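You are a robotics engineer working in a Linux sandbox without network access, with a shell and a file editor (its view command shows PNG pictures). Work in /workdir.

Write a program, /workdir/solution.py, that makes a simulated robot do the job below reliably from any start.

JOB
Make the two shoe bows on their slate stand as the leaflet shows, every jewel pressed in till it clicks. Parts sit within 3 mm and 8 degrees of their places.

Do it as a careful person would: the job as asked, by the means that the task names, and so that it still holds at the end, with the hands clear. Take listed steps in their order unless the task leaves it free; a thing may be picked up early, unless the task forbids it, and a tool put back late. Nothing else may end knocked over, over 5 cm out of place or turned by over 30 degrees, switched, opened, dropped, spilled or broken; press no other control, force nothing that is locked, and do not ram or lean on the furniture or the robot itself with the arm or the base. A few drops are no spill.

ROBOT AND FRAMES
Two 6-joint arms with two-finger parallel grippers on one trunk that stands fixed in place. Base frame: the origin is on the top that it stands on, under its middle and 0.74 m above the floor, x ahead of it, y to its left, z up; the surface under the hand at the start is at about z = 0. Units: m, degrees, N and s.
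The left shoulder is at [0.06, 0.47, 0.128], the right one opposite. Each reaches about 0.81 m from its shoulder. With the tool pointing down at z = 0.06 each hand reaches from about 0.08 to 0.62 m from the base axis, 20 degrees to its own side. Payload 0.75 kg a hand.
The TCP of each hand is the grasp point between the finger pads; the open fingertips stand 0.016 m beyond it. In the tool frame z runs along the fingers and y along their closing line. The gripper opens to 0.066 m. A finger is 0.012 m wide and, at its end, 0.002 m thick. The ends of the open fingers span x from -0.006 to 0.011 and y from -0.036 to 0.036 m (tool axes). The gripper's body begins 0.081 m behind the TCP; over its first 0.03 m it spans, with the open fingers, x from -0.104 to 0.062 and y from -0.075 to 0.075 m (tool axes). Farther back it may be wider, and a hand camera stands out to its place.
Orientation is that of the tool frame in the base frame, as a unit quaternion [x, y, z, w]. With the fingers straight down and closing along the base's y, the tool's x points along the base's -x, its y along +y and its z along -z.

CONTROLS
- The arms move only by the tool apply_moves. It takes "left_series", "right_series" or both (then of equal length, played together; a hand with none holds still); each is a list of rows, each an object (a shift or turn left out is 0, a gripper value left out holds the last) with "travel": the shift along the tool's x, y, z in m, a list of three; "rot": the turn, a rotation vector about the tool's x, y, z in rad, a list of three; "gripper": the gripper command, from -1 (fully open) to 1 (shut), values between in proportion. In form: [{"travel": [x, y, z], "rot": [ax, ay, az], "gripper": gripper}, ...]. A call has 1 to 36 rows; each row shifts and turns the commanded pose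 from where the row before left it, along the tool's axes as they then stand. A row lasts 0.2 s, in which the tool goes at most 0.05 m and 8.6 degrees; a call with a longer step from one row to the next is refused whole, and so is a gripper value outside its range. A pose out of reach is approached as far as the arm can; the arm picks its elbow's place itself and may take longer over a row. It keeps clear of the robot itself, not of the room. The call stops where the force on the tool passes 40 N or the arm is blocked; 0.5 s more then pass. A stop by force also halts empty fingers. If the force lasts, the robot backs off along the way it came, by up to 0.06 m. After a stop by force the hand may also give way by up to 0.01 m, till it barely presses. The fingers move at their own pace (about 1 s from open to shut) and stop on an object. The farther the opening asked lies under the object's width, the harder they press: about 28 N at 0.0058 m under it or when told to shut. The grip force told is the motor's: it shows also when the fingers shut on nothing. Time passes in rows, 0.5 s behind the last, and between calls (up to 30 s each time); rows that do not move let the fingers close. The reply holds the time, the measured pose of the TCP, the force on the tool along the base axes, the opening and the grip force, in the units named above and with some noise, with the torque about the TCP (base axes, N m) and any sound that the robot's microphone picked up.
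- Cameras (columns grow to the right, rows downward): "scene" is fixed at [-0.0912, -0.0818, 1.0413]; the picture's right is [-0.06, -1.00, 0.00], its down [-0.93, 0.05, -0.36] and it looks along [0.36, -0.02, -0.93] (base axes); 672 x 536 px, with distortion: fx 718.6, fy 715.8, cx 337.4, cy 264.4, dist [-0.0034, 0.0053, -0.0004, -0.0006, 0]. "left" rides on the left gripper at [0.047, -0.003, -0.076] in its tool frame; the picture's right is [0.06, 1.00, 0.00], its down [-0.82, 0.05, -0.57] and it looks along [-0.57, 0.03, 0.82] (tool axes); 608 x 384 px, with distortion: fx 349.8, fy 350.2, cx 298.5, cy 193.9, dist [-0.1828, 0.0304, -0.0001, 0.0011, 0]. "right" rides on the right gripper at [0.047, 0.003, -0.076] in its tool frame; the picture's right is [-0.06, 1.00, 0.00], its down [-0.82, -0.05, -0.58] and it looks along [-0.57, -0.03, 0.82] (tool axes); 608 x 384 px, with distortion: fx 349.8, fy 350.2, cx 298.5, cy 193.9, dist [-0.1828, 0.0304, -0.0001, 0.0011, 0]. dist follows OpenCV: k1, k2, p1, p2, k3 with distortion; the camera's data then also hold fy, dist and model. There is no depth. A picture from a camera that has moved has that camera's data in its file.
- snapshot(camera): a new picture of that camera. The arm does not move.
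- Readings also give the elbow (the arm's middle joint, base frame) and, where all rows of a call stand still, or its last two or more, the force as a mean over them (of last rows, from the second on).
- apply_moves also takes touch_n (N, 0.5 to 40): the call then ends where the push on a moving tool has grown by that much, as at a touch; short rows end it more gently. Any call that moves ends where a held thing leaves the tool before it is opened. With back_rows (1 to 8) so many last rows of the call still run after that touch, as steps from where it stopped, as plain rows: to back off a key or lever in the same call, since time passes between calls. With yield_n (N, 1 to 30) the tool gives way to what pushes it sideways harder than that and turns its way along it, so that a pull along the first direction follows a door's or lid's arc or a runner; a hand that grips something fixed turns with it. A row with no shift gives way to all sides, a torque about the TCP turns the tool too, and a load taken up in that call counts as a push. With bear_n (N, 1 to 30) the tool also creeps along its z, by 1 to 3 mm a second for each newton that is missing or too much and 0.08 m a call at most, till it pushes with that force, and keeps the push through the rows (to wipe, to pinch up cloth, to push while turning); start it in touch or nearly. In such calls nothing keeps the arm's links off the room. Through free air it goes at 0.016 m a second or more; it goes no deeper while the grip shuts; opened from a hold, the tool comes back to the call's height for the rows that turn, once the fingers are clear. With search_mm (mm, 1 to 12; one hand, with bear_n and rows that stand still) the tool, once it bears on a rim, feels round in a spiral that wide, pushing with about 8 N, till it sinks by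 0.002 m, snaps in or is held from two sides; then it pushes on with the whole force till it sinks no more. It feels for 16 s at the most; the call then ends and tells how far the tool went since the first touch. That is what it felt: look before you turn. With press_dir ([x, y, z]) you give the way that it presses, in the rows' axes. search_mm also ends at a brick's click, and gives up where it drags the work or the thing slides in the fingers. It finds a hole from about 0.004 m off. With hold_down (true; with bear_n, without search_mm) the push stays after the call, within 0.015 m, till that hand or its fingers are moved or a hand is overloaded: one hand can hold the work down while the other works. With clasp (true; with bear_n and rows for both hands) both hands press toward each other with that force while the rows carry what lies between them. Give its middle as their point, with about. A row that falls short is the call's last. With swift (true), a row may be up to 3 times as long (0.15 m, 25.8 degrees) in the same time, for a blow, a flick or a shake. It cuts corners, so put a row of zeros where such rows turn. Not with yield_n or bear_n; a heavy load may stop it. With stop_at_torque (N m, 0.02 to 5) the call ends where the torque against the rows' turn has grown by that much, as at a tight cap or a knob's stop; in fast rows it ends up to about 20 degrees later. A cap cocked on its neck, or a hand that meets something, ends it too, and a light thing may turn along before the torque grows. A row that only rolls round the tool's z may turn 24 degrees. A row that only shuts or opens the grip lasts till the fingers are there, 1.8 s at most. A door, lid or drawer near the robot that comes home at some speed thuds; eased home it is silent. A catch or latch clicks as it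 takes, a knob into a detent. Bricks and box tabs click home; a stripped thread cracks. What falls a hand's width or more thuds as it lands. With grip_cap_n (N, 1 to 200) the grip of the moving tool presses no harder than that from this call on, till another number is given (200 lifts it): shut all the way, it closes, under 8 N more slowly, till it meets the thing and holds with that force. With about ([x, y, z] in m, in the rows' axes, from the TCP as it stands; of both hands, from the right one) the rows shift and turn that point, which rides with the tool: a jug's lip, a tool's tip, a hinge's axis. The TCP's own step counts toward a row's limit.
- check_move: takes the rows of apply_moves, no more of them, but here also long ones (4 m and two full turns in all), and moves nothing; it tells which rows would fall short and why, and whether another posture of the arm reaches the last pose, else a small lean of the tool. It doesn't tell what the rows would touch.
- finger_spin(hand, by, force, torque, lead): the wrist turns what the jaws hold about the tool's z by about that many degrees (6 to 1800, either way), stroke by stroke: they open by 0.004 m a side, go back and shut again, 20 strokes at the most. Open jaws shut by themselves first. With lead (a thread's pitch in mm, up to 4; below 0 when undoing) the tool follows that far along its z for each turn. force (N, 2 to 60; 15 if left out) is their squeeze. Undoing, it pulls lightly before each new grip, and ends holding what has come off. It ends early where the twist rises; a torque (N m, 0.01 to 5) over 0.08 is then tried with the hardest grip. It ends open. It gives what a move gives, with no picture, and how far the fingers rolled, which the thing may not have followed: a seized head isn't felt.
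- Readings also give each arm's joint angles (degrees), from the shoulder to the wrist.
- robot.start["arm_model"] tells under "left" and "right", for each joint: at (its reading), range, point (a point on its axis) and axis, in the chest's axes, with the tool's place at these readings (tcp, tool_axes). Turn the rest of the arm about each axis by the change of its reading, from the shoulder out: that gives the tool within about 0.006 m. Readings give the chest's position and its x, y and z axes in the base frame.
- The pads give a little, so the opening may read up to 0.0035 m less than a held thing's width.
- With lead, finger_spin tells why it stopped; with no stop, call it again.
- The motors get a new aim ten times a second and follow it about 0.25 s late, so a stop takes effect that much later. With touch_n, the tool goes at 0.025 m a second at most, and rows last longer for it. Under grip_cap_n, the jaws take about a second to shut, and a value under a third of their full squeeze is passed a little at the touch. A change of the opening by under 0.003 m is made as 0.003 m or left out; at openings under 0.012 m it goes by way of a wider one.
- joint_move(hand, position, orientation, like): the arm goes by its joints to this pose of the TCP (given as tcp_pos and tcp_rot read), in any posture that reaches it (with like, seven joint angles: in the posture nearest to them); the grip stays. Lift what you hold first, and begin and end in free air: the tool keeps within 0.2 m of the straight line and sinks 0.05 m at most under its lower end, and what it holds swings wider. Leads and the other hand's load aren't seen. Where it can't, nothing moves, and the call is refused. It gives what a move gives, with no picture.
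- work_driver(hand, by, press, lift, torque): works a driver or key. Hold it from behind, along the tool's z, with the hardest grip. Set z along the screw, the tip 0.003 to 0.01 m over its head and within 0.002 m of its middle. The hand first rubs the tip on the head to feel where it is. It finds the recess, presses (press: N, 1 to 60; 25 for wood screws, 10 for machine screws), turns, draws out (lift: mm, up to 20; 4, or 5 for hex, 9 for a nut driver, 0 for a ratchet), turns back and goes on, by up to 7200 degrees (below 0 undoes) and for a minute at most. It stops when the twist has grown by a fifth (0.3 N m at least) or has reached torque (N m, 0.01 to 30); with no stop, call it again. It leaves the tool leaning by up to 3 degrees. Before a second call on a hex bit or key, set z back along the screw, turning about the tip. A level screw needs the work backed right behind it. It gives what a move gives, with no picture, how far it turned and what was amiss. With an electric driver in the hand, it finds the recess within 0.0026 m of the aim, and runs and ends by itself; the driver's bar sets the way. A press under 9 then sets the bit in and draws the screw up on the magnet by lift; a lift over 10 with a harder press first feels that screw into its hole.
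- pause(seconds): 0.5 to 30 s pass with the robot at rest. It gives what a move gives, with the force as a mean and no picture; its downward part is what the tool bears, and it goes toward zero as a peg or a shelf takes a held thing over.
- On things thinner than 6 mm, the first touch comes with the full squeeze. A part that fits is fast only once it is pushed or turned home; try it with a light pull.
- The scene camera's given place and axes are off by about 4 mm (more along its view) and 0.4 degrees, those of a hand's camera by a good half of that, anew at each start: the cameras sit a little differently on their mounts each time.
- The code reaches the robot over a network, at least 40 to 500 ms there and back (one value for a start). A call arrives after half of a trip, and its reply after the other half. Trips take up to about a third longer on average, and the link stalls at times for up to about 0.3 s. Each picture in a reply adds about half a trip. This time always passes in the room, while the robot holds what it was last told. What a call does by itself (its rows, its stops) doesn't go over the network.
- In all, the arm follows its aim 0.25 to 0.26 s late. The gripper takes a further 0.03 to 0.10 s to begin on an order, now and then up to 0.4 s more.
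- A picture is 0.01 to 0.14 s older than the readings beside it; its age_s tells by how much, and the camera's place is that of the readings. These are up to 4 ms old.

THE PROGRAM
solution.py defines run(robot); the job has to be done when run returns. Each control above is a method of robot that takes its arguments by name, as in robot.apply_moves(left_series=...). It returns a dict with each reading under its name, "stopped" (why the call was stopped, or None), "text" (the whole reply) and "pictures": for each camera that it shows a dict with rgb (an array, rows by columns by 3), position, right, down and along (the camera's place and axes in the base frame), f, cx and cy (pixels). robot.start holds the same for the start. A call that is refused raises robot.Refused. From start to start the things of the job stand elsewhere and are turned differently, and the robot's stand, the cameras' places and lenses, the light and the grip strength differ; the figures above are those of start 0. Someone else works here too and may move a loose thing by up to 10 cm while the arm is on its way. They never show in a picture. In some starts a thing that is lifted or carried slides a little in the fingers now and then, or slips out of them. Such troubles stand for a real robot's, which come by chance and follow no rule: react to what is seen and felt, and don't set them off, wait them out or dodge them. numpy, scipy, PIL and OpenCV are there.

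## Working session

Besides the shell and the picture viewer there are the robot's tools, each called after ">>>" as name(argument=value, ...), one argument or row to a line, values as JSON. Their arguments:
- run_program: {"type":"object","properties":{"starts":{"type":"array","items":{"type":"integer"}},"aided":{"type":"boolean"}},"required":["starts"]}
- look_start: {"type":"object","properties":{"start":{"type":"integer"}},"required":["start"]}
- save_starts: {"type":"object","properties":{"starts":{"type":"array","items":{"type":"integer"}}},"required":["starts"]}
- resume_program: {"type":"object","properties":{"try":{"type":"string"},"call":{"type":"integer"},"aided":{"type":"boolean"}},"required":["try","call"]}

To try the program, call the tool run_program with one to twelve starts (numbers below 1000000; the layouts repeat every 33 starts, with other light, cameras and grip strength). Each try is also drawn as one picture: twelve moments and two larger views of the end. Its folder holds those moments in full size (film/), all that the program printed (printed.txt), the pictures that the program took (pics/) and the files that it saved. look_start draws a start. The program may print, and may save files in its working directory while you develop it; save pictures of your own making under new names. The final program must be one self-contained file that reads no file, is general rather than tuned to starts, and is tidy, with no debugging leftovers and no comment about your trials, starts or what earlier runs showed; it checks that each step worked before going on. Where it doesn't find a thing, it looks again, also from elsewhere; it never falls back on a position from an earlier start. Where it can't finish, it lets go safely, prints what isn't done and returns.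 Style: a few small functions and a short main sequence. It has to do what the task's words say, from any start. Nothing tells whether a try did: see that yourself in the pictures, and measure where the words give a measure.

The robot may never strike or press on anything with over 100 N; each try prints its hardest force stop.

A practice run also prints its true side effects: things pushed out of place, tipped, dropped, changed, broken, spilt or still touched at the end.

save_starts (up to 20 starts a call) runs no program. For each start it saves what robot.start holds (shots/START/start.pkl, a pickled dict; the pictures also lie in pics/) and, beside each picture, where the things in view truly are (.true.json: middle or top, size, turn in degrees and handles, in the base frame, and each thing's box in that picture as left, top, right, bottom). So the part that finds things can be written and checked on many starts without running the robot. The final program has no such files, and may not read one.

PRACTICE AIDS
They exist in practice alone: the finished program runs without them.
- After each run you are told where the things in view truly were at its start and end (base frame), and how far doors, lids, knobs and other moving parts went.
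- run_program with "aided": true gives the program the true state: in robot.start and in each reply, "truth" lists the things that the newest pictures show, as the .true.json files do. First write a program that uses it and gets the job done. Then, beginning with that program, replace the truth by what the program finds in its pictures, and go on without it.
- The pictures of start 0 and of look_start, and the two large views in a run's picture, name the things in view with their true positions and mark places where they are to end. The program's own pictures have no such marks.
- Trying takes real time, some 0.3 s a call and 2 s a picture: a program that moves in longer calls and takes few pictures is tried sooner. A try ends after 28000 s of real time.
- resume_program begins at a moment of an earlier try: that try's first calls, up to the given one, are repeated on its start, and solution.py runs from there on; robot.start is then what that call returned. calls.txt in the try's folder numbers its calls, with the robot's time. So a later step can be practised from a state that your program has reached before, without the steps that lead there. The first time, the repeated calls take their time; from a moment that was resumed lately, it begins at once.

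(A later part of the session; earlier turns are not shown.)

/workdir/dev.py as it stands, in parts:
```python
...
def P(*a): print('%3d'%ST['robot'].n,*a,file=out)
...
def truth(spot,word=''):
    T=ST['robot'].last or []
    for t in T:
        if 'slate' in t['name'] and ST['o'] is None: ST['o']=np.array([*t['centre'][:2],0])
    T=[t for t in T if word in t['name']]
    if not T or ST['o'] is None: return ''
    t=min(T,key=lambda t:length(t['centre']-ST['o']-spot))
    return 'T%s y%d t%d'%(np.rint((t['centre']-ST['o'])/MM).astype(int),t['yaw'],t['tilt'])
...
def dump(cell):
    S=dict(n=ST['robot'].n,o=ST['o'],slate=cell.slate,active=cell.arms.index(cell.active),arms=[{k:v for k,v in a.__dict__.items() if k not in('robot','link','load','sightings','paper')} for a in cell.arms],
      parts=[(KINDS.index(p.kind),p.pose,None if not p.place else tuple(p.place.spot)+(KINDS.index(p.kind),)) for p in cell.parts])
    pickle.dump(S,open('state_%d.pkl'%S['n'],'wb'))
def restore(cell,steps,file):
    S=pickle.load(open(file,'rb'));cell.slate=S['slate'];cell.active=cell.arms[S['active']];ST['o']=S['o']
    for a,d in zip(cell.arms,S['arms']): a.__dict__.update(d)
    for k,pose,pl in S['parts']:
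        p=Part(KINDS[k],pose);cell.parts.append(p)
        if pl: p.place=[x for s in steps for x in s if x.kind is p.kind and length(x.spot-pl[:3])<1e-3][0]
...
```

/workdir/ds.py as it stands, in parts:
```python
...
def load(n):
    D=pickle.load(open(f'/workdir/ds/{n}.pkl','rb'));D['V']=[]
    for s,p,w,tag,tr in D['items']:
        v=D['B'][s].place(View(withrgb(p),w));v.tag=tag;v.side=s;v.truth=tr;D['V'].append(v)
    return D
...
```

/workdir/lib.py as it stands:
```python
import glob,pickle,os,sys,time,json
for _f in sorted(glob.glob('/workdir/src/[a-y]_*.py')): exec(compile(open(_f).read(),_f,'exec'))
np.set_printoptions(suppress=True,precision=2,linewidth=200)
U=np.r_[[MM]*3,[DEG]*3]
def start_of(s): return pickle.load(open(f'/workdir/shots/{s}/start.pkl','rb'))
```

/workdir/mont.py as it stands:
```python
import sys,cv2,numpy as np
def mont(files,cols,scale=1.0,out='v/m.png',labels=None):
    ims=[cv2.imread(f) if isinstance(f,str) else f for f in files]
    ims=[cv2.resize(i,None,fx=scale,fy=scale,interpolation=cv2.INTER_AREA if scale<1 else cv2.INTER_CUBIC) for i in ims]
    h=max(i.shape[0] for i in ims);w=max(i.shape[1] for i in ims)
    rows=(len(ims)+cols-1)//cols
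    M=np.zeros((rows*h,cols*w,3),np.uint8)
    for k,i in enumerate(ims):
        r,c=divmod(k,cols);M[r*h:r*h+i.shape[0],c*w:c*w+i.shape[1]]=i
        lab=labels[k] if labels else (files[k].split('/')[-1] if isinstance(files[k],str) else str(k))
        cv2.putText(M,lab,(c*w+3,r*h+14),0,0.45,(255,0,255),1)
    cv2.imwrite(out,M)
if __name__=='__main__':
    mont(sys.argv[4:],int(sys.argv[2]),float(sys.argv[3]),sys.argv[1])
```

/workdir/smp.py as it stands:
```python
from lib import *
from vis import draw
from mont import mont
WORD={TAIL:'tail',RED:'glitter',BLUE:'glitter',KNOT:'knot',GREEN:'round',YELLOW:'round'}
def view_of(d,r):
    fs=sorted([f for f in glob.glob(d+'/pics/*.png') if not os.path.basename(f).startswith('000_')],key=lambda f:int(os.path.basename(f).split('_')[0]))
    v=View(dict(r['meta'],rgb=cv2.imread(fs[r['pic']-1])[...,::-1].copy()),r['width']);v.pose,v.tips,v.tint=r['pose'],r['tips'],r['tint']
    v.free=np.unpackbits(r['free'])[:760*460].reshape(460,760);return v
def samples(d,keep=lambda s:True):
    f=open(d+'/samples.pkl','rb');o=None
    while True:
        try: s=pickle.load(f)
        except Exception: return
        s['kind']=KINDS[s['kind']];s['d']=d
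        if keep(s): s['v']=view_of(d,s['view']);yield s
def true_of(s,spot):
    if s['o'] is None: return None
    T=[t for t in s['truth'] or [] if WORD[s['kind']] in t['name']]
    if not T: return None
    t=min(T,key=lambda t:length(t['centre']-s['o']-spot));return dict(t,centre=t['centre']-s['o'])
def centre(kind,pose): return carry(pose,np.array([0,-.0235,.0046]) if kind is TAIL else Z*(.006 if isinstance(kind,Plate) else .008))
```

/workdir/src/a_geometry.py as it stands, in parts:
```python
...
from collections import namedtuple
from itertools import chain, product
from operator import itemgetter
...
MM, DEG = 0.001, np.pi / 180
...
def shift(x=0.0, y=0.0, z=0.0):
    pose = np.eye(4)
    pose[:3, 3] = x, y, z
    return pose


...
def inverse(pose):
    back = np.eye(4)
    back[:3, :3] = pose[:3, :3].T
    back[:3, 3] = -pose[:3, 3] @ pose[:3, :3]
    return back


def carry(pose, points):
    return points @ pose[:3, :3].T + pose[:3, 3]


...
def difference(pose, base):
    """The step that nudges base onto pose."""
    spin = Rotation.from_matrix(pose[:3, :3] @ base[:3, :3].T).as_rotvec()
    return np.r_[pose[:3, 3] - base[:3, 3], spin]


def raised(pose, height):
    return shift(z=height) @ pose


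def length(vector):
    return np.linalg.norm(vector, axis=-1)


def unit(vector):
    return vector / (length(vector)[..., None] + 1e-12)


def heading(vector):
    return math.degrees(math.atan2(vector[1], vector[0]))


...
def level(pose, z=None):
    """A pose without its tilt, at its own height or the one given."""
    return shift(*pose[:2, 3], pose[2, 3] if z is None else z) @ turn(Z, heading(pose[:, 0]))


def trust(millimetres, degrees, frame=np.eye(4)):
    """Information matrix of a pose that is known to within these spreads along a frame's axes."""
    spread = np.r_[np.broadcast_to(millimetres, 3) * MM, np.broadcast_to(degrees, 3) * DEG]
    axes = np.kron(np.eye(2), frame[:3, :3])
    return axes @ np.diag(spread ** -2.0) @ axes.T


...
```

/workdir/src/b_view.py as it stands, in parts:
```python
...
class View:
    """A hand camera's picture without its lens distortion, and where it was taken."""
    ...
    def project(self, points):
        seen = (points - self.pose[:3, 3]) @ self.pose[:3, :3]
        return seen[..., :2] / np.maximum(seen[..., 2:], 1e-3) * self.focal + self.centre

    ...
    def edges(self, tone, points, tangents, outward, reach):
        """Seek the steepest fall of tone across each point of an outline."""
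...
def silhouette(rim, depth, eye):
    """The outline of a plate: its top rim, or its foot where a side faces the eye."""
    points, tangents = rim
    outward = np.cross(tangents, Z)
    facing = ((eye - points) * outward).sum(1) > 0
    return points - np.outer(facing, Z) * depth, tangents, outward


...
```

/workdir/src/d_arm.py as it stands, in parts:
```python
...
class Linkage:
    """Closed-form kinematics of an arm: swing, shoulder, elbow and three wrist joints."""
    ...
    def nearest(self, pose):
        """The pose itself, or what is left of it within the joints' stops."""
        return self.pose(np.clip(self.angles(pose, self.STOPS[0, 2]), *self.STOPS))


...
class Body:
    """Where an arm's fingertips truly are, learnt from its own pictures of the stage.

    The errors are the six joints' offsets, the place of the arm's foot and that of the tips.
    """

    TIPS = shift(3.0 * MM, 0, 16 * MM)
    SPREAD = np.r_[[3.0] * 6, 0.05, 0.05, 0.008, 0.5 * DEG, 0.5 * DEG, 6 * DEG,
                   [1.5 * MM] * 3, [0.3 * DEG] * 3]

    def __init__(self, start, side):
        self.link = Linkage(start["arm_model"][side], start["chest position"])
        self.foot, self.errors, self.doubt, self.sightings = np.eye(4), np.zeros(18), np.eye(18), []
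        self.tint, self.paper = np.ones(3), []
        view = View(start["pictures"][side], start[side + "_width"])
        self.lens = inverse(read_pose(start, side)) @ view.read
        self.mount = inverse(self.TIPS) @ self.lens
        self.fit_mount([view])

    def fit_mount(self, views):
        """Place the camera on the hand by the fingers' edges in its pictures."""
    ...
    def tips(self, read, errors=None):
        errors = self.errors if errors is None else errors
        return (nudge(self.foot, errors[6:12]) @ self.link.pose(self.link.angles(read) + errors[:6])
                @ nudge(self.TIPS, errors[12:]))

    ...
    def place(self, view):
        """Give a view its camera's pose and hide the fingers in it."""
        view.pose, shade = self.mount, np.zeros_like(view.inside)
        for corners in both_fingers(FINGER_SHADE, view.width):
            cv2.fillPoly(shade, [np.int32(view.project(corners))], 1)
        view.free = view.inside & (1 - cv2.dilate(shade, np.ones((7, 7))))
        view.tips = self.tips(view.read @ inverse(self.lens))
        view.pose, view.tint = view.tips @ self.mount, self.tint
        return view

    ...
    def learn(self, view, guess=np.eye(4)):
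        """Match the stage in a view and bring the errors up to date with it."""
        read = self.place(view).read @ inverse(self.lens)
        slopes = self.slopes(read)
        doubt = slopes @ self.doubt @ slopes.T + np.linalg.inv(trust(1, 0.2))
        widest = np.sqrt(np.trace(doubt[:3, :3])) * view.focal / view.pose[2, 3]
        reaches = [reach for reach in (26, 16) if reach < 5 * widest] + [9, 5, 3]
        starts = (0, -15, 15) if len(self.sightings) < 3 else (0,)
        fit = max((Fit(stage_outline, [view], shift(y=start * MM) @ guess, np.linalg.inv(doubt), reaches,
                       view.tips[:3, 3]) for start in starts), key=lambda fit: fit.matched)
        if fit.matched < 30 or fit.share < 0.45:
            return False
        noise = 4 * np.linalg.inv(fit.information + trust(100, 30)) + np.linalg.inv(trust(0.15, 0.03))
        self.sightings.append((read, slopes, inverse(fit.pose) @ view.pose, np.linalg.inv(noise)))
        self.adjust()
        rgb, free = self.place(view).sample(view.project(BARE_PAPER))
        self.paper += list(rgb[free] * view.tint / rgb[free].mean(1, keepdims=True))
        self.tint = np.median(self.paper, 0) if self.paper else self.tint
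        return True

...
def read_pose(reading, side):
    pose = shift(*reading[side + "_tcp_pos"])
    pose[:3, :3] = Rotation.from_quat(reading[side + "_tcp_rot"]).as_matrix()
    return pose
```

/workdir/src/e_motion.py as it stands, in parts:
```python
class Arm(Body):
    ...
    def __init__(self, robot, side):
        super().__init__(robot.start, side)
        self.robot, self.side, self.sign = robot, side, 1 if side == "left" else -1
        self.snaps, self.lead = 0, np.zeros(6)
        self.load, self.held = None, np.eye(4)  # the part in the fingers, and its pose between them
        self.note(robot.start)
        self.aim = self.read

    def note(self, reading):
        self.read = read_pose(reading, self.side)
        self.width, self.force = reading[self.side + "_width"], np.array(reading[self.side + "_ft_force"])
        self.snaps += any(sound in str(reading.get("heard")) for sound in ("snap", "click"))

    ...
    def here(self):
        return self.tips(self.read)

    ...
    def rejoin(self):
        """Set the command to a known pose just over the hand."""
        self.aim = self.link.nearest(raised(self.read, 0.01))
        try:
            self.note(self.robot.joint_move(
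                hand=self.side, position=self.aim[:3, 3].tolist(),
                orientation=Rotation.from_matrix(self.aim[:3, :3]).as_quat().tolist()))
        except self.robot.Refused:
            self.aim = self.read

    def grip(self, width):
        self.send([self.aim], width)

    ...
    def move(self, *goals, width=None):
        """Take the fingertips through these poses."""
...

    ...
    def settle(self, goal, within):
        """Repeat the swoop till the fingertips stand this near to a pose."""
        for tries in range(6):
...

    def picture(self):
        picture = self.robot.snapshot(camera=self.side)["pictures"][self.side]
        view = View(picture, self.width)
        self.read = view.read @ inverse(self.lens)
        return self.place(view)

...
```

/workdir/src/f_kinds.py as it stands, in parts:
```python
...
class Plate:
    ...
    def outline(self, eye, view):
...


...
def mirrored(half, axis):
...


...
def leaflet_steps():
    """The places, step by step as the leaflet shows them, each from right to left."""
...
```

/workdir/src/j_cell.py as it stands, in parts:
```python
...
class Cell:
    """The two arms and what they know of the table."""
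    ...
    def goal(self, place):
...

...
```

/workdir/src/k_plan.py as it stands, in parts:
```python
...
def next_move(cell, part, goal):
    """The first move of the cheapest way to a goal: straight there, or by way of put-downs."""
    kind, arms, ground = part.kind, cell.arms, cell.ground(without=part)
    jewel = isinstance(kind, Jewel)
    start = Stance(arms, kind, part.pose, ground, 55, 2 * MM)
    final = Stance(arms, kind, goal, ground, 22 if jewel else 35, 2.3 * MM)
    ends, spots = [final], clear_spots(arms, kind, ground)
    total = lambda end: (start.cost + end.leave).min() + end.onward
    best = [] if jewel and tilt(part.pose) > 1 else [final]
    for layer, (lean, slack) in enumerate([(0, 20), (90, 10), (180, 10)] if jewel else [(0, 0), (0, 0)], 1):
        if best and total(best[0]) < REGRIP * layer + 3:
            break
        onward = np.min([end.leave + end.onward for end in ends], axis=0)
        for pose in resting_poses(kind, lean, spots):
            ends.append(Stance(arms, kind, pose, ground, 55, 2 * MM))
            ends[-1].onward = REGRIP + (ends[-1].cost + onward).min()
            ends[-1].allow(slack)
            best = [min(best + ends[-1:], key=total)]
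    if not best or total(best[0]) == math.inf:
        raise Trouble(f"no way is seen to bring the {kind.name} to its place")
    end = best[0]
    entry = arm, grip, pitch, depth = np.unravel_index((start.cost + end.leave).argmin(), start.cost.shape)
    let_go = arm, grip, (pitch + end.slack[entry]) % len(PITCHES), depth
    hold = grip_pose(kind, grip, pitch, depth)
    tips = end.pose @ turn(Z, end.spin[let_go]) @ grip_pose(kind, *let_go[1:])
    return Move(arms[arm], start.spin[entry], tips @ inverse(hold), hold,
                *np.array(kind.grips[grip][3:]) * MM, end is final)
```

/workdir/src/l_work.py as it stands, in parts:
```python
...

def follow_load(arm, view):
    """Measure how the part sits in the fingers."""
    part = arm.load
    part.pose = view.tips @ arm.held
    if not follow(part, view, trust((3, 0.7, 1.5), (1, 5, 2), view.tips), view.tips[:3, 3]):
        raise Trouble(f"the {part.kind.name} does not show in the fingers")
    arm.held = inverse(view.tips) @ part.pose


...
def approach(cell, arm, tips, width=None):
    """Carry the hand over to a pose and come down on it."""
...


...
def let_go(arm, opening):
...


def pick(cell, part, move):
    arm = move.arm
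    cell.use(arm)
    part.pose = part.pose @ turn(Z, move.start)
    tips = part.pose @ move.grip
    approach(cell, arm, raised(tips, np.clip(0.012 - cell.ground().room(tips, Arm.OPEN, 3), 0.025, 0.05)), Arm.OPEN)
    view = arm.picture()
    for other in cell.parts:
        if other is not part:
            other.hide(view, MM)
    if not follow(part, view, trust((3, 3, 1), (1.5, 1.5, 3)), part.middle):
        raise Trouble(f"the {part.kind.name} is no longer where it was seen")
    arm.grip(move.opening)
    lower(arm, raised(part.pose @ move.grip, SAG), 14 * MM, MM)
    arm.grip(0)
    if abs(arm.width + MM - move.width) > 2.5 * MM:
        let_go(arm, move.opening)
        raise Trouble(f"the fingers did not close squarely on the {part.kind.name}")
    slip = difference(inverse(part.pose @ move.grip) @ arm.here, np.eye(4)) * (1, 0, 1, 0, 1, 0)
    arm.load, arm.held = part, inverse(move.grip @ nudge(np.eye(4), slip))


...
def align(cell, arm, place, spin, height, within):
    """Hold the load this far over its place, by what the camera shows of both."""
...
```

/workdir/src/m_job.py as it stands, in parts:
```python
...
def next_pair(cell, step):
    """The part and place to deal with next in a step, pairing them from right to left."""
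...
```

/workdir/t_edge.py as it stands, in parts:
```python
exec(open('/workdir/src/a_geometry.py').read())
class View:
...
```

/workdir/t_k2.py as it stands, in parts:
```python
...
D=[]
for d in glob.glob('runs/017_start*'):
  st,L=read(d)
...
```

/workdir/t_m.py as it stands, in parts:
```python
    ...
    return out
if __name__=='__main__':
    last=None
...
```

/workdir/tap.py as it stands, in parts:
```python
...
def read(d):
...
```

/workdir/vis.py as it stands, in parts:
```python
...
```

View /workdir/runs/017_start9/film.png

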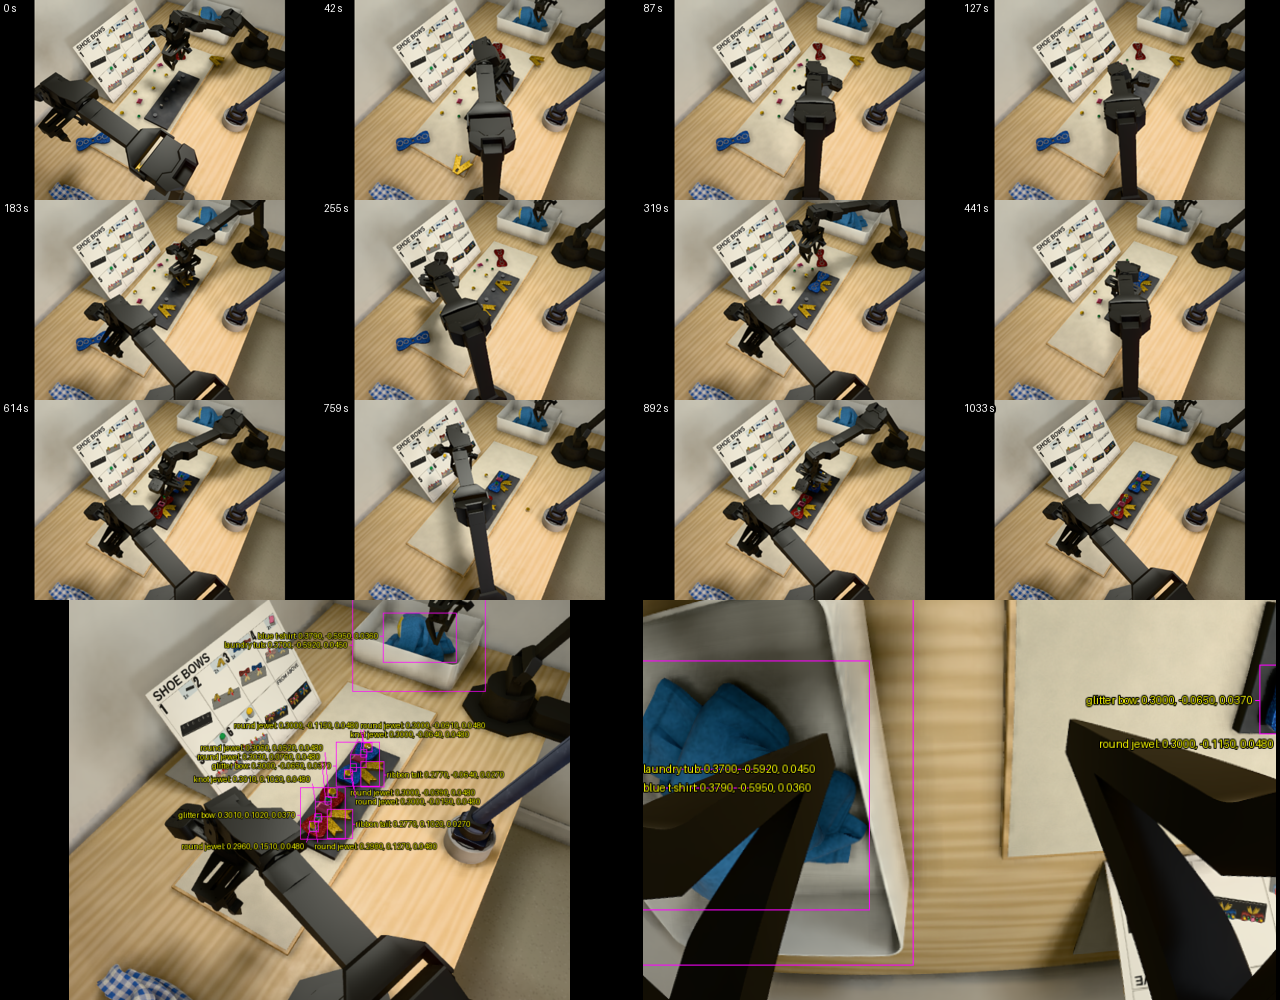

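```bash
cd /workdir; cp -r src /tmp/src_bak_017; python3 - <<'E'
import re
def sub(f,a,b,n=1):
    s=open(f).read();assert s.count(a)>=1,(f,a);open(f,'w').write(s.replace(a,b) if n==0 else s.replace(a,b,n))
f='src/d_arm.py'
sub(f,'''    TIPS = shift(3.0 * MM, 0, 16 * MM)
''','''    TIPS, LENS = shift(3.0 * MM, 0, 16 * MM), np.array([47.0, -2.85, -75.5]) * MM
''')
sub(f,'''        self.link = Linkage(start["arm_model"][side], start["chest position"])
''','''        self.side, self.sign = side, 1 if side == "left" else -1
        self.link = Linkage(start["arm_model"][side], start["chest position"])
''')
sub(f,'''        view = View(start["pictures"][side], start[side + "_width"])
        self.lens = inverse(read_pose(start, side)) @ view.read
        self.mount = inverse(self.TIPS) @ self.lens
        self.fit_mount([view])
''','''        view, read = View(start["pictures"][side], start[side + "_width"]), read_pose(start, side)
        self.lens = inverse(read) @ view.read
        self.lens[:3, 3] = self.LENS * (1, self.sign, 1)
        self.bias = read @ self.lens @ inverse(view.read)
        self.mount = inverse(self.TIPS) @ self.lens
        self.fit_mount([view])

    def read_at(self, view):
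        """The tool's pose as the robot read it when it took a view."""
        return self.bias @ view.read @ inverse(self.lens)
''')
sub(f,'self.tips(view.read @ inverse(self.lens))','self.tips(self.read_at(view))')
sub(f,'read = self.place(view).read @ inverse(self.lens)','read = self.read_at(self.place(view))')
f='src/e_motion.py'
sub(f,'self.read = view.read @ inverse(self.lens)','self.read = self.read_at(view)')
sub(f,'''        self.robot, self.side, self.sign = robot, side, 1 if side == "left" else -1
        self.snaps, self.lead = 0, np.zeros(6)
''','''        self.robot, self.snaps, self.lead = robot, 0, np.zeros(6)
''')
sub(f,'''        """Set the command to a known pose just over the hand."""
        self.aim = self.link.nearest(raised(self.read, 0.01))
        try:
            self.note(self.robot.joint_move(
                hand=self.side, position=self.aim[:3, 3].tolist(),
                orientation=Rotation.from_matrix(self.aim[:3, :3]).as_quat().tolist()))
        except self.robot.Refused:
            self.aim = self.read
''','''        """Bring the command back to where the hand is, by a small move of the joints."""
        pose = self.link.nearest(raised(self.read, 0.01))
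        with suppress(self.robot.Refused):
            self.note(self.robot.joint_move(
                hand=self.side, position=pose[:3, 3].tolist(),
                orientation=Rotation.from_matrix(pose[:3, :3]).as_quat().tolist()))
        self.aim = self.read
''')
sub('src/a_geometry.py','from itertools','from contextlib import suppress\nfrom itertools')
sub('src/l_work.py','''    if abs(arm.width + MM - move.width) > 2.5 * MM:''','''    if not -3.5 * MM < arm.width - move.width < (4.5 if isinstance(part.kind, Plate) else 1.5) * MM:''')
sub('src/k_plan.py','22 if jewel else 35','22 if jewel else 26')
E
python3 - <<'E'
from lib import *
from tap import *
for d in ('runs/017_start0','runs/017_start9'):
    st,L=read(d);reading=st
    for side in ('left','right'):
        b=Body(st,side);E=[];last=st
        for n,k,r in L:
            if n=='snapshot':
                if k['camera']==side:
                    p=r['pictures'][side];v=type('V',(),{})();v.read=shift(*p['position']);v.read[:3,:3]=Rotation.from_matrix(np.stack([p[x] for x in('right','down','along')],1)).as_matrix()
                    E.append(difference(b.read_at(v),read_pose(last,side))/U)
            else: last=r
        print(d,side,b.bias[:3,3]/MM,np.mean(E,0),np.std(E,0),np.abs(E).max(0))
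E
grep -n "DONE\|TROUBLE" runs/017_start9/log.txt runs/017_start0/log.txt| cut -c1-120; ls runs/017_start9/state*
```

```text
runs/017_start0 left [-1.01  0.83  0.84] [-0.15 -0.21  0.27 -0.03 -0.02 -0.01] [0.16 0.22 0.32 0.11 0.11 0.06] [0.51 0.66 1.48 0.27 0.27 0.15]
runs/017_start0 right [-0.36 -0.47  0.12] [ 0.15 -0.26  0.01  0.04  0.06  0.07] [0.2  0.21 0.18 0.07 0.08 0.04] [1.32 1.02 0.88 0.18 0.27 0.18]
runs/017_start9 left [0.91 0.2  0.44] [ 0.13 -0.09  0.    0.01 -0.07 -0.01] [0.17 0.17 0.16 0.07 0.06 0.05] [0.55 0.49 0.46 0.23 0.19 0.13]
runs/017_start9 right [ 0.09  0.52 -0.07] [ 0.1   0.03 -0.19 -0.02  0.    0.02] [0.17 0.15 0.18 0.06 0.06 0.06] [0.47 0.53 0.73 0.17 0.18 0.25]
runs/017_start9/log.txt:147:110 DONE tail T[-6 83 27] y-90 t0
runs/017_start9/log.txt:180:133 DONE tail T[ -5 -83  27] y-90 t0
runs/017_start9/log.txt:185:135 TROUBLE the red bow is no longer where it was seen
runs/017_start9/log.txt:249:195 DONE blue bow T[ 18 -84  37] y-90 t0
runs/017_start9/log.txt:261:206 TROUBLE the fingers did not close squarely on the red bow
runs/017_start9/log.txt:369:301 DONE red bow T[17 82 37] y90 t0
runs/017_start9/log.txt:401:323 DONE knot jewel T[18 83 48] y90 t0
runs/017_start9/log.txt:436:349 DONE knot jewel T[ 18 -83  48] y-90 t0
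runs/017_start9/log.txt:476:374 DONE green jewel T[  16 -110   48] y-123 t0
runs/017_start9/log.txt:512:398 DONE green jewel T[ 17 -58  48] y172 t0
runs/017_start9/log.txt:572:440 DONE green jewel T[16 55 48] y172 t0
runs/017_start9/log.txt:622:470 DONE green jewel T[ 17 108  48] y-148 t0
runs/017_start9/log.txt:657:491 TROUBLE the yellow jewel does not show in the fingers
runs/017_start9/log.txt:747:578 DONE yellow jewel T[  16 -135   48] y-177 t0
runs/017_start9/log.txt:805:615 DONE yellow jewel T[ 17 -35  48] y148 t0
runs/017_start9/log.txt:858:648 DONE yellow jewel T[23 32 48] y-110 t0
runs/017_start9/log.txt:913:682 DONE yellow jewel T[ 13 131  48] y41 t0
runs/017_start0/log.txt:78: 69 DONE tail T[-6 83 27] y-90 t0
runs/017_start0/log.txt:121: 96 DONE tail T[ -5 -83  27] y-90 t0
runs/017_start0/log.txt:131:103 TROUBLE the right arm stopped in row 10 (right hand): the held thing left the tool; the 
runs/017_start0/log.txt:216:179 DONE blue bow T[ 19 -82  37] y90 t0
runs/017_start0/log.txt:275:219 DONE red bow T[19 84 37] y-90 t0
runs/017_start0/log.txt:312:244 DONE knot jewel T[ 18 -83  48] y-90 t0
runs/017_start0/log.txt:353:270 TROUBLE the knot jewel does not show in the fingers
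runs/017_start0/log.txt:436:350 DONE knot jewel T[18 83 48] y90 t0
runs/017_start0/log.txt:486:379 DONE green jewel T[  18 -109   48] y-148 t0
runs/017_start0/log.txt:539:409 TROUBLE the green jewel does not show in the fingers
runs/017_start0/log.txt:630:493 TROUBLE the green jewel does not show in the fingers
runs/017_start9/state_110.pkl
runs/017_start9/state_133.pkl
runs/017_start9/state_174.pkl
runs/017_start9/state_195.pkl
runs/017_start9/state_245.pkl
runs/017_start9/state_301.pkl
runs/017_start9/state_323.pkl
runs/017_start9/state_349.pkl
runs/017_start9/state_374.pkl
runs/017_start9/state_398.pkl
runs/017_start9/state_42.pkl
runs/017_start9/state_440.pkl
runs/017_start9/state_470.pkl
runs/017_start9/state_539.pkl
runs/017_start9/state_578.pkl
runs/017_start9/state_615.pkl
runs/017_start9/state_648.pkl
runs/017_start9/state_682.pkl
```

```bash
cd /workdir; cat > solution.py <<'E'
import sys; sys.path.insert(0,'/workdir')
from dev import *
def tb(place):
    T=ST['robot'].last
    s=[t for t in T if 'slate' in t['name']]
    return truth(place.carrier.spot,'glitter')+' slate %s'%((np.array(s[0]['centre'])-ST['o'])/MM if s else '')
def search(cell,arm,place,force,mm,rows=1):
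    d=(arm.here[:3,:3].T@-Z).round(3).tolist();t0=ST.get('t');a=arm.here
    r=arm.robot.apply_moves(**{arm.side+'_series':[{'travel':[0,0,0]}]*rows},bear_n=force,search_mm=mm,press_dir=d)
    arm.note(r);old=arm.aim;arm.aim=arm.read
    P('SEARCH',force,mm,'t',r['time_s'],'moved',difference(arm.here,a)/U,'F',arm.force,'heard',r.get('heard'),'stopped',r['stopped'],{k:v for k,v in r.items() if not k.startswith(('left','right','chest')) and k not in('text','truth','pictures')})
    view=arm.picture();P('   truth',truth(cell.goal(place)[:3,3]+Z*.008,'round'),tb(place))
@harness
def run(robot):
    cell=Cell.__new__(Cell)
    st=pickle.load(open('/workdir/runs/017_start9/tap.pkl','rb'));now=robot.start
    robot.start=st;cell=Cell(robot);lens=[a.lens for a in cell.arms];steps=leaflet_steps();restore(cell,steps,'/workdir/runs/017_start9/state_349.pkl')
    for a,l in zip(cell.arms,lens): a.lens=l
    k=0
    for step,trials in((steps[3],[(2,0),(0,2),(-2,0),(0,-2),(3,0)]),(steps[3],[(2,2)]),(steps[3],[(-2,0),(2,0),(0,2)]),(steps[4],[(2,0),(-2,0),(0,2.5)])):
        part,place=next_pair(cell,step);move=lib.next_move(cell,part,cell.goal(place));lib.pick(cell,part,move);arm=move.arm
        spin=level(inverse(cell.goal(place))@move.end,0);spin[:3,3]=0;hover=place.entry+4*MM
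        lib.approach(cell,arm,raised(move.end,hover+12*MM)@inverse(arm.held));lib.align(cell,arm,place,spin,hover+12*MM,3*MM);held=arm.held
        for i,(x,y) in enumerate(trials):
            arm.settle(shift(x*MM,y*MM)@raised(cell.goal(place)@spin,hover)@inverse(held),MM)
            view=arm.picture();P('TRIAL',x,y,'truth',truth(cell.goal(place)[:3,3]+Z*.015,'round'),tb(place),'t',robot.pause(seconds=.5)['time_s'])
            last=i==len(trials)-1
            search(cell,arm,place,20 if last else 6,5)
            if not last: arm.move(raised(arm.here,12*MM))
        lib.let_go(arm,move.opening);arm.grip(Arm.OPEN);part.pose=cell.goal(place);part.place=place
        arm.picture();P('   after',truth(cell.goal(place)[:3,3]+Z*.008,'round'),tb(place))
E
```

```text
(no output)
```

>>> resume_program(
  try="017_start9",
  call=349,
  aided=true,
)

```text
start 9: the program ran to its end; ended at 840 s after 115 calls; force stops 0; side effects: bow yellow4 is still touched; picture: runs/018_start9/film.png
truly, at the start (base frame, m): ribbon tail middle [0.238, 0.369, 0.015], turned -2.0 degrees; glitter bow middle [0.411, -0.283, 0.016], turned -54.0 degrees; ribbon tail middle [0.208, -0.319, 0.015], turned -97.0 degrees; glitter bow middle [0.462, 0.377, 0.016], turned 49.0 degrees; knot jewel middle [0.407, 0.118, 0.018], turned 13.0 degrees; knot jewel middle [0.444, -0.133, 0.018], turned -36.0 degrees; round jewel middle [0.364, 0.188, 0.018], turned -59.0 degrees; round jewel middle [0.375, -0.139, 0.018], turned 85.0 degrees; round jewel middle [0.447, -0.083, 0.018], turned 128.0 degrees; round jewel middle [0.438, 0.21, 0.018], turned 115.0 degrees; round jewel middle [0.392, 0.019, 0.018], turned -98.0 degrees; round jewel middle [0.456, 0.081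, 0.018], turned -54.0 degrees; round jewel middle [0.381, -0.086, 0.018], turned 123.0 degrees; slate bow stand middle [0.283, 0.02, 0.028], turned -90.0 degrees; bow project board middle [0.345, 0.02, 0.005], turned -90.0 degrees; napkin middle [0.341, 0.611, 0.016], its own corners [[0.477, 0.609, 0.001], [0.377, 0.569, 0.002], [0.251, 0.672, 0.001], [0.357, 0.733, 0.001]], 31% lying open
truly, at the end (base frame, m): ribbon tail middle [0.276, 0.081, 0.027], turned -91.0 degrees; glitter bow middle [0.3, 0.08, 0.037], turned 89.0 degrees; ribbon tail middle [0.274, -0.086, 0.027], turned -91.0 degrees; glitter bow middle [0.297, -0.086, 0.037], turned -92.0 degrees; knot jewel middle [0.3, 0.08, 0.048], turned 89.0 degrees; knot jewel middle [0.297, -0.086, 0.048], turned -91.0 degrees; round jewel middle [0.364, 0.188, 0.018], turned -59.0 degrees; round jewel middle [0.299, -0.104, 0.051], turned -123.0 degrees; round jewel middle [0.298, -0.059, 0.049], turned 139.0 degrees; round jewel middle [0.301, 0.051, 0.049], turned 174.0 degrees; round jewel middle [0.438, 0.21, 0.018], turned 115.0 degrees; round jewel middle [0.392, 0.019, 0.018], turned -98.0 degrees; round jewel middle [0.456, 0.081, 0.018], turned -54.0 degrees; round jewel middle [0.3, -0.124, 0.069], turned -178.0 degrees; slate bow stand middle [0.28, -0.003, 0.028], turned -91.0 degrees; bow project board middle [0.345, 0.02, 0.005], turned -90.0 degrees
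```

```bash
cd /workdir; grep -E "TRIAL|SEARCH|truth|after|CRASH|TROUB|MOVE" runs/018_start9/log.txt | cut -c1-420
```

```text
  0 MOVE green jewel [147.2 -204.2 10.0 y0.0 t0.0] right final [18.3 -109.1 41.1 y90.1 t0.0] lean 0 -> 0 grip [-0.   0.   6.5] 0.5s
 11 TRIAL 2 0 truth T[  21 -110   57] y-122 t0 T[ 18 -84  37] y-90 t0 slate [ 0.  0. 28.] t 552.4
 12 SEARCH 6 5 t 566.9 moved [-4.27  0.45 -6.95  0.99 -0.8  -0.2 ] F [-1.2 -1.7 -0.3] heard None stopped stopped in row 1 (right hand): it sank and bears again, or is held from two sides; the commanded pose is now the measured one {'stopped': 'stopped in row 1 (right hand): it sank and bears again, or is held from two sides; the commanded pose is now the measured one', 'time_s': 566.9, 'the right tool went since the 
 13    truth T[  17 -110   49] y-123 t1 T[ 18 -84  37] y-91 t0 slate [ 0.  0. 28.]
 17 TRIAL 0 2 truth T[  18 -108   57] y-123 t2 T[ 18 -83  37] y-91 t0 slate [ 0.  0. 28.] t 571.5
 18 SEARCH 6 5 t 589.0 moved [-4.68 -0.33 -7.81  0.32 -1.4  -0.29] F [ 4.  -2.2  2.7] heard None stopped None {'stopped': None, 'time_s': 589.0, 'the right tool went since the first touch': [-0.0055, -0.0017, -0.0023]}
 19    truth T[  14 -109   49] y-123 t1 T[ 18 -83  37] y-97 t0 slate [ 0.  0. 28.]
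 25 TRIAL -2 0 truth T[  17 -110   56] y-123 t0 T[ 17 -84  37] y-95 t0 slate [-1.  0. 28.] t 598.4
 26 SEARCH 6 5 t 616.0 moved [ 0.22 -1.68 -6.81  1.2  -0.34  2.96] F [ 2.2 11.3  4.7] heard None stopped None {'stopped': None, 'time_s': 616.0, 'the right tool went since the first touch': [-0.0004, -0.0028, -0.0017]}
 27    truth T[  17 -111   49] y-120 t4 T[ 18 -85  37] y-90 t0 slate [-1. -1. 28.]
 33 TRIAL 0 -2 truth T[  17 -112   59] y-123 t3 T[ 16 -95  37] y-91 t0 slate [ -1. -11.  28.] t 625.6
 34 SEARCH 6 5 t 643.6 moved [-1.85 -6.35 -9.77 -0.33 -0.15  0.25] F [-0.9  0.6  6. ] heard None stopped None {'stopped': None, 'time_s': 643.6, 'the right tool went since the first touch': [-0.0026, -0.0059, -0.0024]}
 35    truth T[  15 -119   49] y-122 t2 T[ 15 -93  37] y-91 t0 slate [ -1. -11.  28.]
 41 TRIAL 3 0 truth T[  20 -111   59] y-122 t1 T[ 15 -94  37] y-92 t0 slate [ -1. -11.  28.] t 653.2
 42 SEARCH 20 5 t 670.6 moved [-4.38 -1.38 -8.    0.06  0.22  1.98] F [-2.2  4.   9.7] heard None stopped None {'stopped': None, 'time_s': 670.6, 'the right tool went since the first touch': [-0.0048, -0.0007, -0.0027]}
 43    truth T[  16 -113   51] y-121 t1 T[ 16 -93  37] y-92 t0 slate [ -1. -10.  28.]
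 47    after T[  16 -112   51] y-121 t0 T[ 16 -93  37] y-92 t0 slate [ -1. -10.  28.]
 47 MOVE green jewel [92.0 -159.0 10.0 y0.0 t0.0] right final [18.7 -57.8 40.8 y90.1 t0.0] lean 0 -> 0 grip [-0.   0.   6.5] 0.5s
 61 TRIAL 2 2 truth T[ 19 -67  56] y175 t0 T[ 16 -93  37] y-92 t0 slate [ -1. -10.  28.] t 700.9
 62 SEARCH 20 5 t 718.3 moved [-1.21  3.24 -7.49 -0.5  -0.28 -0.85] F [-0.1 -4.6  5.6] heard None stopped None {'stopped': None, 'time_s': 718.3, 'the right tool went since the first touch': [-0.0012, 0.0026, -0.0032]}
 63    truth T[ 18 -65  51] y171 t5 T[ 16 -93  37] y-92 t0 slate [ -1. -10.  28.]
 67    after T[ 17 -67  49] y140 t0 T[ 16 -93  37] y-92 t0 slate [ -1. -10.  28.]
 67 MOVE green jewel [164.2 -103.0 10.0 y0.0 t0.0] right final [18.0 56.8 40.5 y90.1 t0.0] lean 10 -> 10 grip [-0.17  0.    6.48] 0.4s
 84 TRIAL -2 0 truth T[16 45 55] y171 t0 T[18 72 37] y90 t0 slate [ -1. -10.  28.] t 751.9
 85 SEARCH 6 5 t 769.5 moved [ 0.16  3.   -7.27  0.9  -0.37  0.51] F [-2.7 -5.   8.3] heard None stopped None {'stopped': None, 'time_s': 769.5, 'the right tool went since the first touch': [-0.0012, 0.0009, -0.0016]}
 86    truth T[16 46 49] y169 t3 T[18 72 37] y86 t0 slate [ -1. -10.  28.]
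 93 TRIAL 2 0 truth T[19 45 58] y169 t1 T[17 71 37] y88 t0 slate [ -1. -11.  28.] t 781.7
 94 SEARCH 6 5 t 799.5 moved [-1.49 -0.43 -9.3   1.94 -0.33  1.69] F [ 3.9 18.3  6.5] heard None stopped None {'stopped': None, 'time_s': 799.5, 'the right tool went since the first touch': [-0.0022, -0.0022, -0.0022]}
 95    truth T[18 44 49] y171 t4 T[19 71 37] y89 t0 slate [ -1. -11.  28.]
101 TRIAL 0 2 truth T[16 45 62] y173 t15 T[17 59 37] y89 t0 slate [ -3. -23.  28.] t 809.2
102 SEARCH 20 5 t 820.5 moved [  0.9   -5.32 -10.68   1.    -0.46  -0.77] F [-1.7 -5.3 -0.5] heard None stopped stopped in row 1 (right hand): it sank and bears again, or is held from two sides; the commanded pose is now the measured one {'stopped': 'stopped in row 1 (right hand): it sank and bears again, or is held from two sides; the commanded pose is now the measured one', 'time_s': 820.5, 'the right tool went sin
103    truth T[17 39 52] y172 t27 T[17 60 37] y89 t0 slate [ -3. -23.  28.]
107    after T[18 31 49] y174 t67 T[17 60 37] y89 t0 slate [ -3. -23.  28.]
107 MOVE yellow jewel [98.3 -105.8 10.0 y0.0 t0.0] right final [17.5 -143.5 40.5 y59.5 t0.0] lean 0 -> 0 grip [-0.   0.   6.5] 0.4s
115 TROUBLE the place of the yellow jewel does not show where it was
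115 CRASH Traceback (most recent call last):
```

```bash
cd /workdir; cat > t_b.py <<'E'
"""mean outward residual of the bow's outline points, pose fixed in z and tilt"""
from smp import *
import collections
def bow_samples():
    for d in sorted(glob.glob('runs/017_start*'))+['runs/018_start9']*0:
        for s in samples(d,lambda s:s['tag']=='follow' and s['kind'] in(RED,BLUE) and s['caller']!='follow_load'):
            yield s
if __name__=='__main__':
    S=list(bow_samples());pickle.dump([dict(d=s['d'],n=s['n'],kind=KINDS.index(s['kind']),guess=s['guess'],v=s['v'],caller=s['caller'],t=true_of(s,s['guess'][:3,3])) for s in S],open('/tmp/bows.pkl','wb'))
    print(collections.Counter((s['caller'],round(s['guess'][2,3]/MM)) for s in S))
E
python3 t_b.py
```

```text
Counter({('follow_place', 31): 84, ('w', 10): 13, ('align', 50): 11, ('align', 49): 10, ('w', 31): 7, ('w', 0): 4, ('align', 51): 4, ('thread', 42): 4, ('align', 63): 3, ('thread', 41): 2, ('align', 62): 2, ('align', 52): 2, ('align', 61): 2, ('thread', 45): 2, ('align', 48): 2, ('w', 19): 1, ('thread', 47): 1, ('thread', 40): 1})
```

```bash
cd /workdir; cat > t_b2.py <<'E'
from smp import *
S=[s for s in pickle.load(open('/tmp/bows.pkl','rb')) if s['caller']=='follow_place' or (s['caller']=='w' and round(s['guess'][2,3]/MM) in(10,31))]
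def resid(kind,v,pose):
    eye=carry(inverse(pose),v.pose[:3,3]);(tone,pts,tan,outw),=kind.outline(eye,v);A=pose[:3,:3].T
    P=carry(pose,pts);shown,found,pix,across=v.edges(tone,P,tan@A,outw@A,4)
    miss=((pix-v.project(P))*across).sum(1);scale=((v.project(P+outw@A*MM)-v.project(P))*across).sum(1)
    return pts,outw,found,miss,scale
if __name__=='__main__':
    R=[]
    for s in S:
        kind=KINDS[s['kind']];z=round(s['guess'][2,3]/MM)*MM
        f=Fit(kind.outline,[s['v']],level(s['guess'],z),trust((2,2,.05),(.1,.1,4)),(10,5,3))
        pts,outw,found,miss,scale=resid(kind,s['v'],f.pose)
        R+=[(i,pts[i,2]/MM,miss[i],miss[i]/scale[i],s['kind']) for i in np.flatnonzero(found)]
    R=np.array(R);pts,tan=map(np.vstack,zip(RED.rim,*RED.rings));n=len(RED.rim[0])
    key=np.round(abs(pts[:,:2])/MM,0)
    seen=set()
    for i in range(n):
        k=tuple(key[i])
        if k in seen: continue
        seen.add(k);idx=[j for j in range(n) if tuple(key[j])==k];m=np.isin(R[:,0],idx)
        o=[]
        for top in(True,False):
            r=R[m&((R[:,1]>4)==top)];o.append('%4d %5.2f ±%.2f'%(len(r),np.median(r[:,3]),np.std(r[:,3])) if len(r) else ' '*16)
        print(k,'top',o[0],'| foot',o[1])
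    b=n
    for ring in RED.rings:
        o=[]
        for q in range(4):
            c=ring[0].mean(0);ang=np.degrees(np.arctan2(*(ring[0]-c)[:,1::-1].T));idx=b+np.flatnonzero(abs((ang-q*90+180)%360-180)<45)
            r=R[np.isin(R[:,0],idx)];o.append('%4d %5.2f ±%.2f'%(len(r),np.median(r[:,3]),np.std(r[:,3])) if len(r) else ' '*16)
        print((c/MM).round(),'r%.1f'%(length(ring[0]-c)[0]/MM),' | '.join(o));b+=len(ring[0])
E
python3 t_b2.py
```

```text
(np.float64(65.0), np.float64(1.0)) top  135 -0.96 ±1.15 | foot   30  0.37 ±0.19
(np.float64(65.0), np.float64(4.0)) top  122 -1.14 ±1.53 | foot   26  0.40 ±0.22
(np.float64(65.0), np.float64(6.0)) top  105  0.60 ±1.67 | foot   26  0.35 ±0.17
(np.float64(66.0), np.float64(8.0)) top  116  0.89 ±1.12 | foot   27  0.43 ±0.20
(np.float64(66.0), np.float64(11.0)) top  125  0.69 ±0.71 | foot   26  0.36 ±0.20
(np.float64(66.0), np.float64(13.0)) top  101  0.55 ±0.67 | foot   27  0.47 ±0.15
(np.float64(65.0), np.float64(16.0)) top   73  0.35 ±0.69 | foot   30  0.52 ±0.18
(np.float64(65.0), np.float64(19.0)) top   68  0.29 ±0.65 | foot   31  0.51 ±0.15
(np.float64(64.0), np.float64(21.0)) top   65  0.32 ±0.68 | foot   35  0.48 ±0.17
(np.float64(63.0), np.float64(23.0)) top   87  0.65 ±0.46 | foot   13  0.29 ±0.32
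(np.float64(61.0), np.float64(25.0)) top   91  0.44 ±0.42 | foot   12  0.33 ±0.29
(np.float64(59.0), np.float64(27.0)) top   95  0.26 ±0.42 | foot   13  0.07 ±0.37
(np.float64(57.0), np.float64(28.0)) top  103  0.35 ±0.38 | foot    4  0.48 ±0.13
(np.float64(54.0), np.float64(28.0)) top  111  0.42 ±0.33 | foot    4  0.50 ±0.11
(np.float64(51.0), np.float64(28.0)) top   60  0.41 ±0.30 | foot                 
(np.float64(49.0), np.float64(28.0)) top  119  0.40 ±0.34 | foot    4  0.66 ±0.11
(np.float64(46.0), np.float64(28.0)) top  122  0.40 ±0.39 | foot    4  0.67 ±0.12
(np.float64(44.0), np.float64(27.0)) top   95  0.34 ±0.28 | foot   36 -0.20 ±0.48
(np.float64(41.0), np.float64(26.0)) top  101  0.46 ±0.33 | foot   37  0.04 ±0.48
(np.float64(39.0), np.float64(26.0)) top  109  0.44 ±0.32 | foot   37  0.13 ±0.51
(np.float64(36.0), np.float64(25.0)) top  125  0.59 ±0.35 | foot   40  0.27 ±0.61
(np.float64(34.0), np.float64(24.0)) top  145  0.51 ±0.33 | foot   42  0.30 ±0.77
(np.float64(32.0), np.float64(23.0)) top  168  0.43 ±0.37 | foot   41  0.11 ±0.90
(np.float64(29.0), np.float64(22.0)) top  180  0.42 ±0.38 | foot   34 -0.28 ±0.62
(np.float64(27.0), np.float64(21.0)) top  151  0.36 ±0.42 | foot   68 -0.14 ±0.57
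(np.float64(25.0), np.float64(20.0)) top  136  0.35 ±0.42 | foot   67 -0.20 ±0.59
(np.float64(23.0), np.float64(19.0)) top  115  0.32 ±0.38 | foot   64 -0.25 ±0.58
(np.float64(21.0), np.float64(18.0)) top  100  0.32 ±0.35 | foot   52 -0.38 ±0.60
(np.float64(18.0), np.float64(17.0)) top   97  0.23 ±0.36 | foot   32 -0.68 ±0.61
(np.float64(16.0), np.float64(16.0)) top   83  0.08 ±0.37 | foot   31 -0.85 ±0.52
(np.float64(14.0), np.float64(14.0)) top   51  0.02 ±0.37 | foot   38 -0.68 ±0.62
(np.float64(12.0), np.float64(13.0)) top   38 -0.08 ±0.34 | foot   32  0.47 ±0.44
(np.float64(10.0), np.float64(13.0)) top   76  0.15 ±0.35 | foot                 
(np.float64(7.0), np.float64(13.0)) top   76  0.10 ±0.28 | foot                 
(np.float64(5.0), np.float64(13.0)) top   76  0.12 ±0.26 | foot                 
(np.float64(2.0), np.float64(13.0)) top   76  0.09 ±0.29 | foot                 
(np.float64(0.0), np.float64(13.0)) top   39  0.10 ±0.39 | foot                 
(np.float64(52.0), np.float64(28.0)) top   57  0.61 ±0.36 | foot    4  0.68 ±0.10
(np.float64(64.0), np.float64(0.0)) top   67 -0.82 ±1.07 | foot   16  0.52 ±0.14
[26.  0. 12.] r7.2  121 -0.08 ±0.27 |  101 -0.09 ±0.13 |   76 -0.12 ±0.17 |   86 -0.12 ±0.18
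[26.  0. 12.] r9.2  130 -0.18 ±0.38 |   86 -0.19 ±0.15 |   96 -0.16 ±0.27 |   97 -0.14 ±0.12
[50.  0. 12.] r9.7  165  0.12 ±0.32 |  168  0.09 ±0.23 |  197  0.03 ±0.27 |  176  0.10 ±0.26
[50.  0. 12.] r11.7  104 -0.02 ±0.17 |  249 -0.01 ±0.27 |  169 -0.15 ±0.32 |  182 -0.07 ±0.22
[-26.   0.  12.] r7.2  104  0.00 ±0.23 |  212 -0.23 ±0.29 |  175 -0.21 ±0.44 |  165 -0.08 ±0.18
[-26.   0.  12.] r9.2  148 -0.04 ±0.24 |  172 -0.16 ±0.20 |  161 -0.99 ±0.55 |  170 -0.28 ±0.31
[-50.   0.  12.] r9.7  146 -0.64 ±0.57 |  197 -0.23 ±0.45 |  300 -0.29 ±0.40 |  135 -0.25 ±0.28
[-50.   0.  12.] r11.7  142 -0.35 ±0.36 |  214 -0.34 ±0.31 |  150 -0.42 ±0.43 |  123 -0.31 ±0.42
```

```bash
cd /workdir; cat > t_b3.py <<'E'
from smp import *
import lib
from t_b2 import S,resid
def ev(label,mk):
    K={KINDS.index(k):mk(k) for k in(RED,BLUE)};O=[]
    for s in S:
        kind=K[s['kind']];z=round(s['guess'][2,3]/MM)*MM
        if z<.02: continue
        f=Fit(kind.outline,[s['v']],level(s['guess'],z),trust((2,2,3),(1,1,4)),(10,5,3))
        g=Fit(kind.outline,[s['v']],level(s['guess'],z),trust((2,2,.05),(.1,.1,4)),(10,5,3))
        to=unit((s['v'].pose[:3,3]-s['v'].tips[:3,3])*(1,1,0));t=s['t']
        e=(centre(RED,g.pose)-t['centre'])/MM
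        O.append((f.pose[2,3]/MM-31,f.share,g.share,g.matched,e@to,e@np.cross(Z,to),(heading(g.pose[:,0])-t['yaw']+90)%180-90,abs(to[1])>.7))
    O=np.array(O)
    for m in(0,1):
        o=O[O[:,-1]==m];print(label,'ring views' if m else 'knot views',len(o),'mean',o.mean(0)[:-1],'sd',o.std(0)[:-1],'min share',o[:,2].min().round(2))
ev('old',lambda k:k)
plan=mirrored(mirrored([(65.0,0.1),(66.5,12),(64.55,22.8),(58.15,28.3),(45,28.25),(27.85,22.55),(11,13.0)],(-1,1)),(1,-1))
mk=lambda k,cls=Plate:cls(k.name,1,k.tone,plan,10,BOW_RINGS,k.turns,k.grips)
ev('new',mk)
class P2(Plate):
    def outline(self,eye,view):
        points,tangents,outward=silhouette(self.rim,(BEVEL-.3)*MM,eye)
        seen=points+(eye-points)*((RING_TOP*MM-points[:,2])/(eye[2]-points[:,2]))[:,None]
        keep=np.all([length(seen[:,:2]-(x*MM,0))>(r+3.5)*MM for x,r in BOW_RINGS],axis=0)
        edges=[(points[keep],tangents[keep],outward[keep])]+[silhouette(ring,0,eye) for ring in self.rings]
        return [(self.tone,*map(np.vstack,zip(*edges)))]
ev('new+drop',lambda k:mk(k,P2))
E
python3 t_b3.py
```

```text
/workdir/t_b3.py:16: RuntimeWarning: Mean of empty slice.
  o=O[O[:,-1]==m];print(label,'ring views' if m else 'knot views',len(o),'mean',o.mean(0)[:-1],'sd',o.std(0)[:-1],'min share',o[:,2].min().round(2))
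numpy/_core/_methods.py:136: RuntimeWarning: invalid value encountered in divide
  ret = um.true_divide(
numpy/_core/_methods.py:222: RuntimeWarning: Degrees of freedom <= 0 for slice
  ret = _var(a, axis=axis, dtype=dtype, out=out, ddof=ddof,
numpy/_core/_methods.py:180: RuntimeWarning: invalid value encountered in divide
  arrmean = um.true_divide(arrmean, div, out=arrmean,
numpy/_core/_methods.py:211: RuntimeWarning: invalid value encountered in divide
  ret = um.true_divide(
Traceback (most recent call last):
  File "/workdir/t_b3.py", line 17, in <module>
    ev('old',lambda k:k)
    ~~^^^^^^^^^^^^^^^^^^
  File "/workdir/t_b3.py", line 16, in ev
    o=O[O[:,-1]==m];print(label,'ring views' if m else 'knot views',len(o),'mean',o.mean(0)[:-1],'sd',o.std(0)[:-1],'min share',o[:,2].min().round(2))
                                                                                                                                ~~~~~~~~~~^^
ValueError: zero-size array to reduction operation minimum which has no identity
```

```bash
cd /workdir; sed -i 's/for m in(0,1):/for m in(1,):/' t_b3.py; python3 t_b3.py
```

```text
old ring views 91 mean [ 1.47  0.77  0.66 62.31 -0.08  0.18  0.28] sd [ 1.02  0.1   0.12 44.65  0.39  0.74  0.98] min share 0.43
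new ring views 91 mean [ 0.3   0.82  0.78 72.14 -0.21  0.16  0.24] sd [ 0.83  0.09  0.08 49.82  0.4   0.59  0.79] min share 0.57
new+drop ring views 91 mean [ 0.34  0.85  0.8  71.14 -0.19  0.16  0.24] sd [ 0.81  0.08  0.07 50.18  0.38  0.6   0.78] min share 0.64
```

```bash
cd /workdir; cat > t_v.py <<'E'
from smp import *
ims=[];labs=[]
for d in sorted(glob.glob('runs/017_start*')):
    last=-99
    for s in samples(d,lambda s:s['tag']=='place' and s['kind'] is KNOT):
        if s['n']>last+12:
            v=s['v'];im=np.uint8(255*(v.rgb/255.)**.7).copy();g=s['guess']
            im=cv2.resize(im,None,fx=1,fy=1)
            c=v.project(carry(g,Z*.006)).astype(int)
            crop=cv2.resize(im[max(0,c[1]-110):c[1]+70,c[0]-110:c[0]+110],None,fx=2,fy=2,interpolation=cv2.INTER_CUBIC)
            ims.append(crop);labs.append('%s %d'%(d[-2:],s['n']))
        last=s['n']
mont(ims[:8],4,.8,'v/m.png',labs[:8])
E
python3 t_v.py
```

```text
(no output)
```

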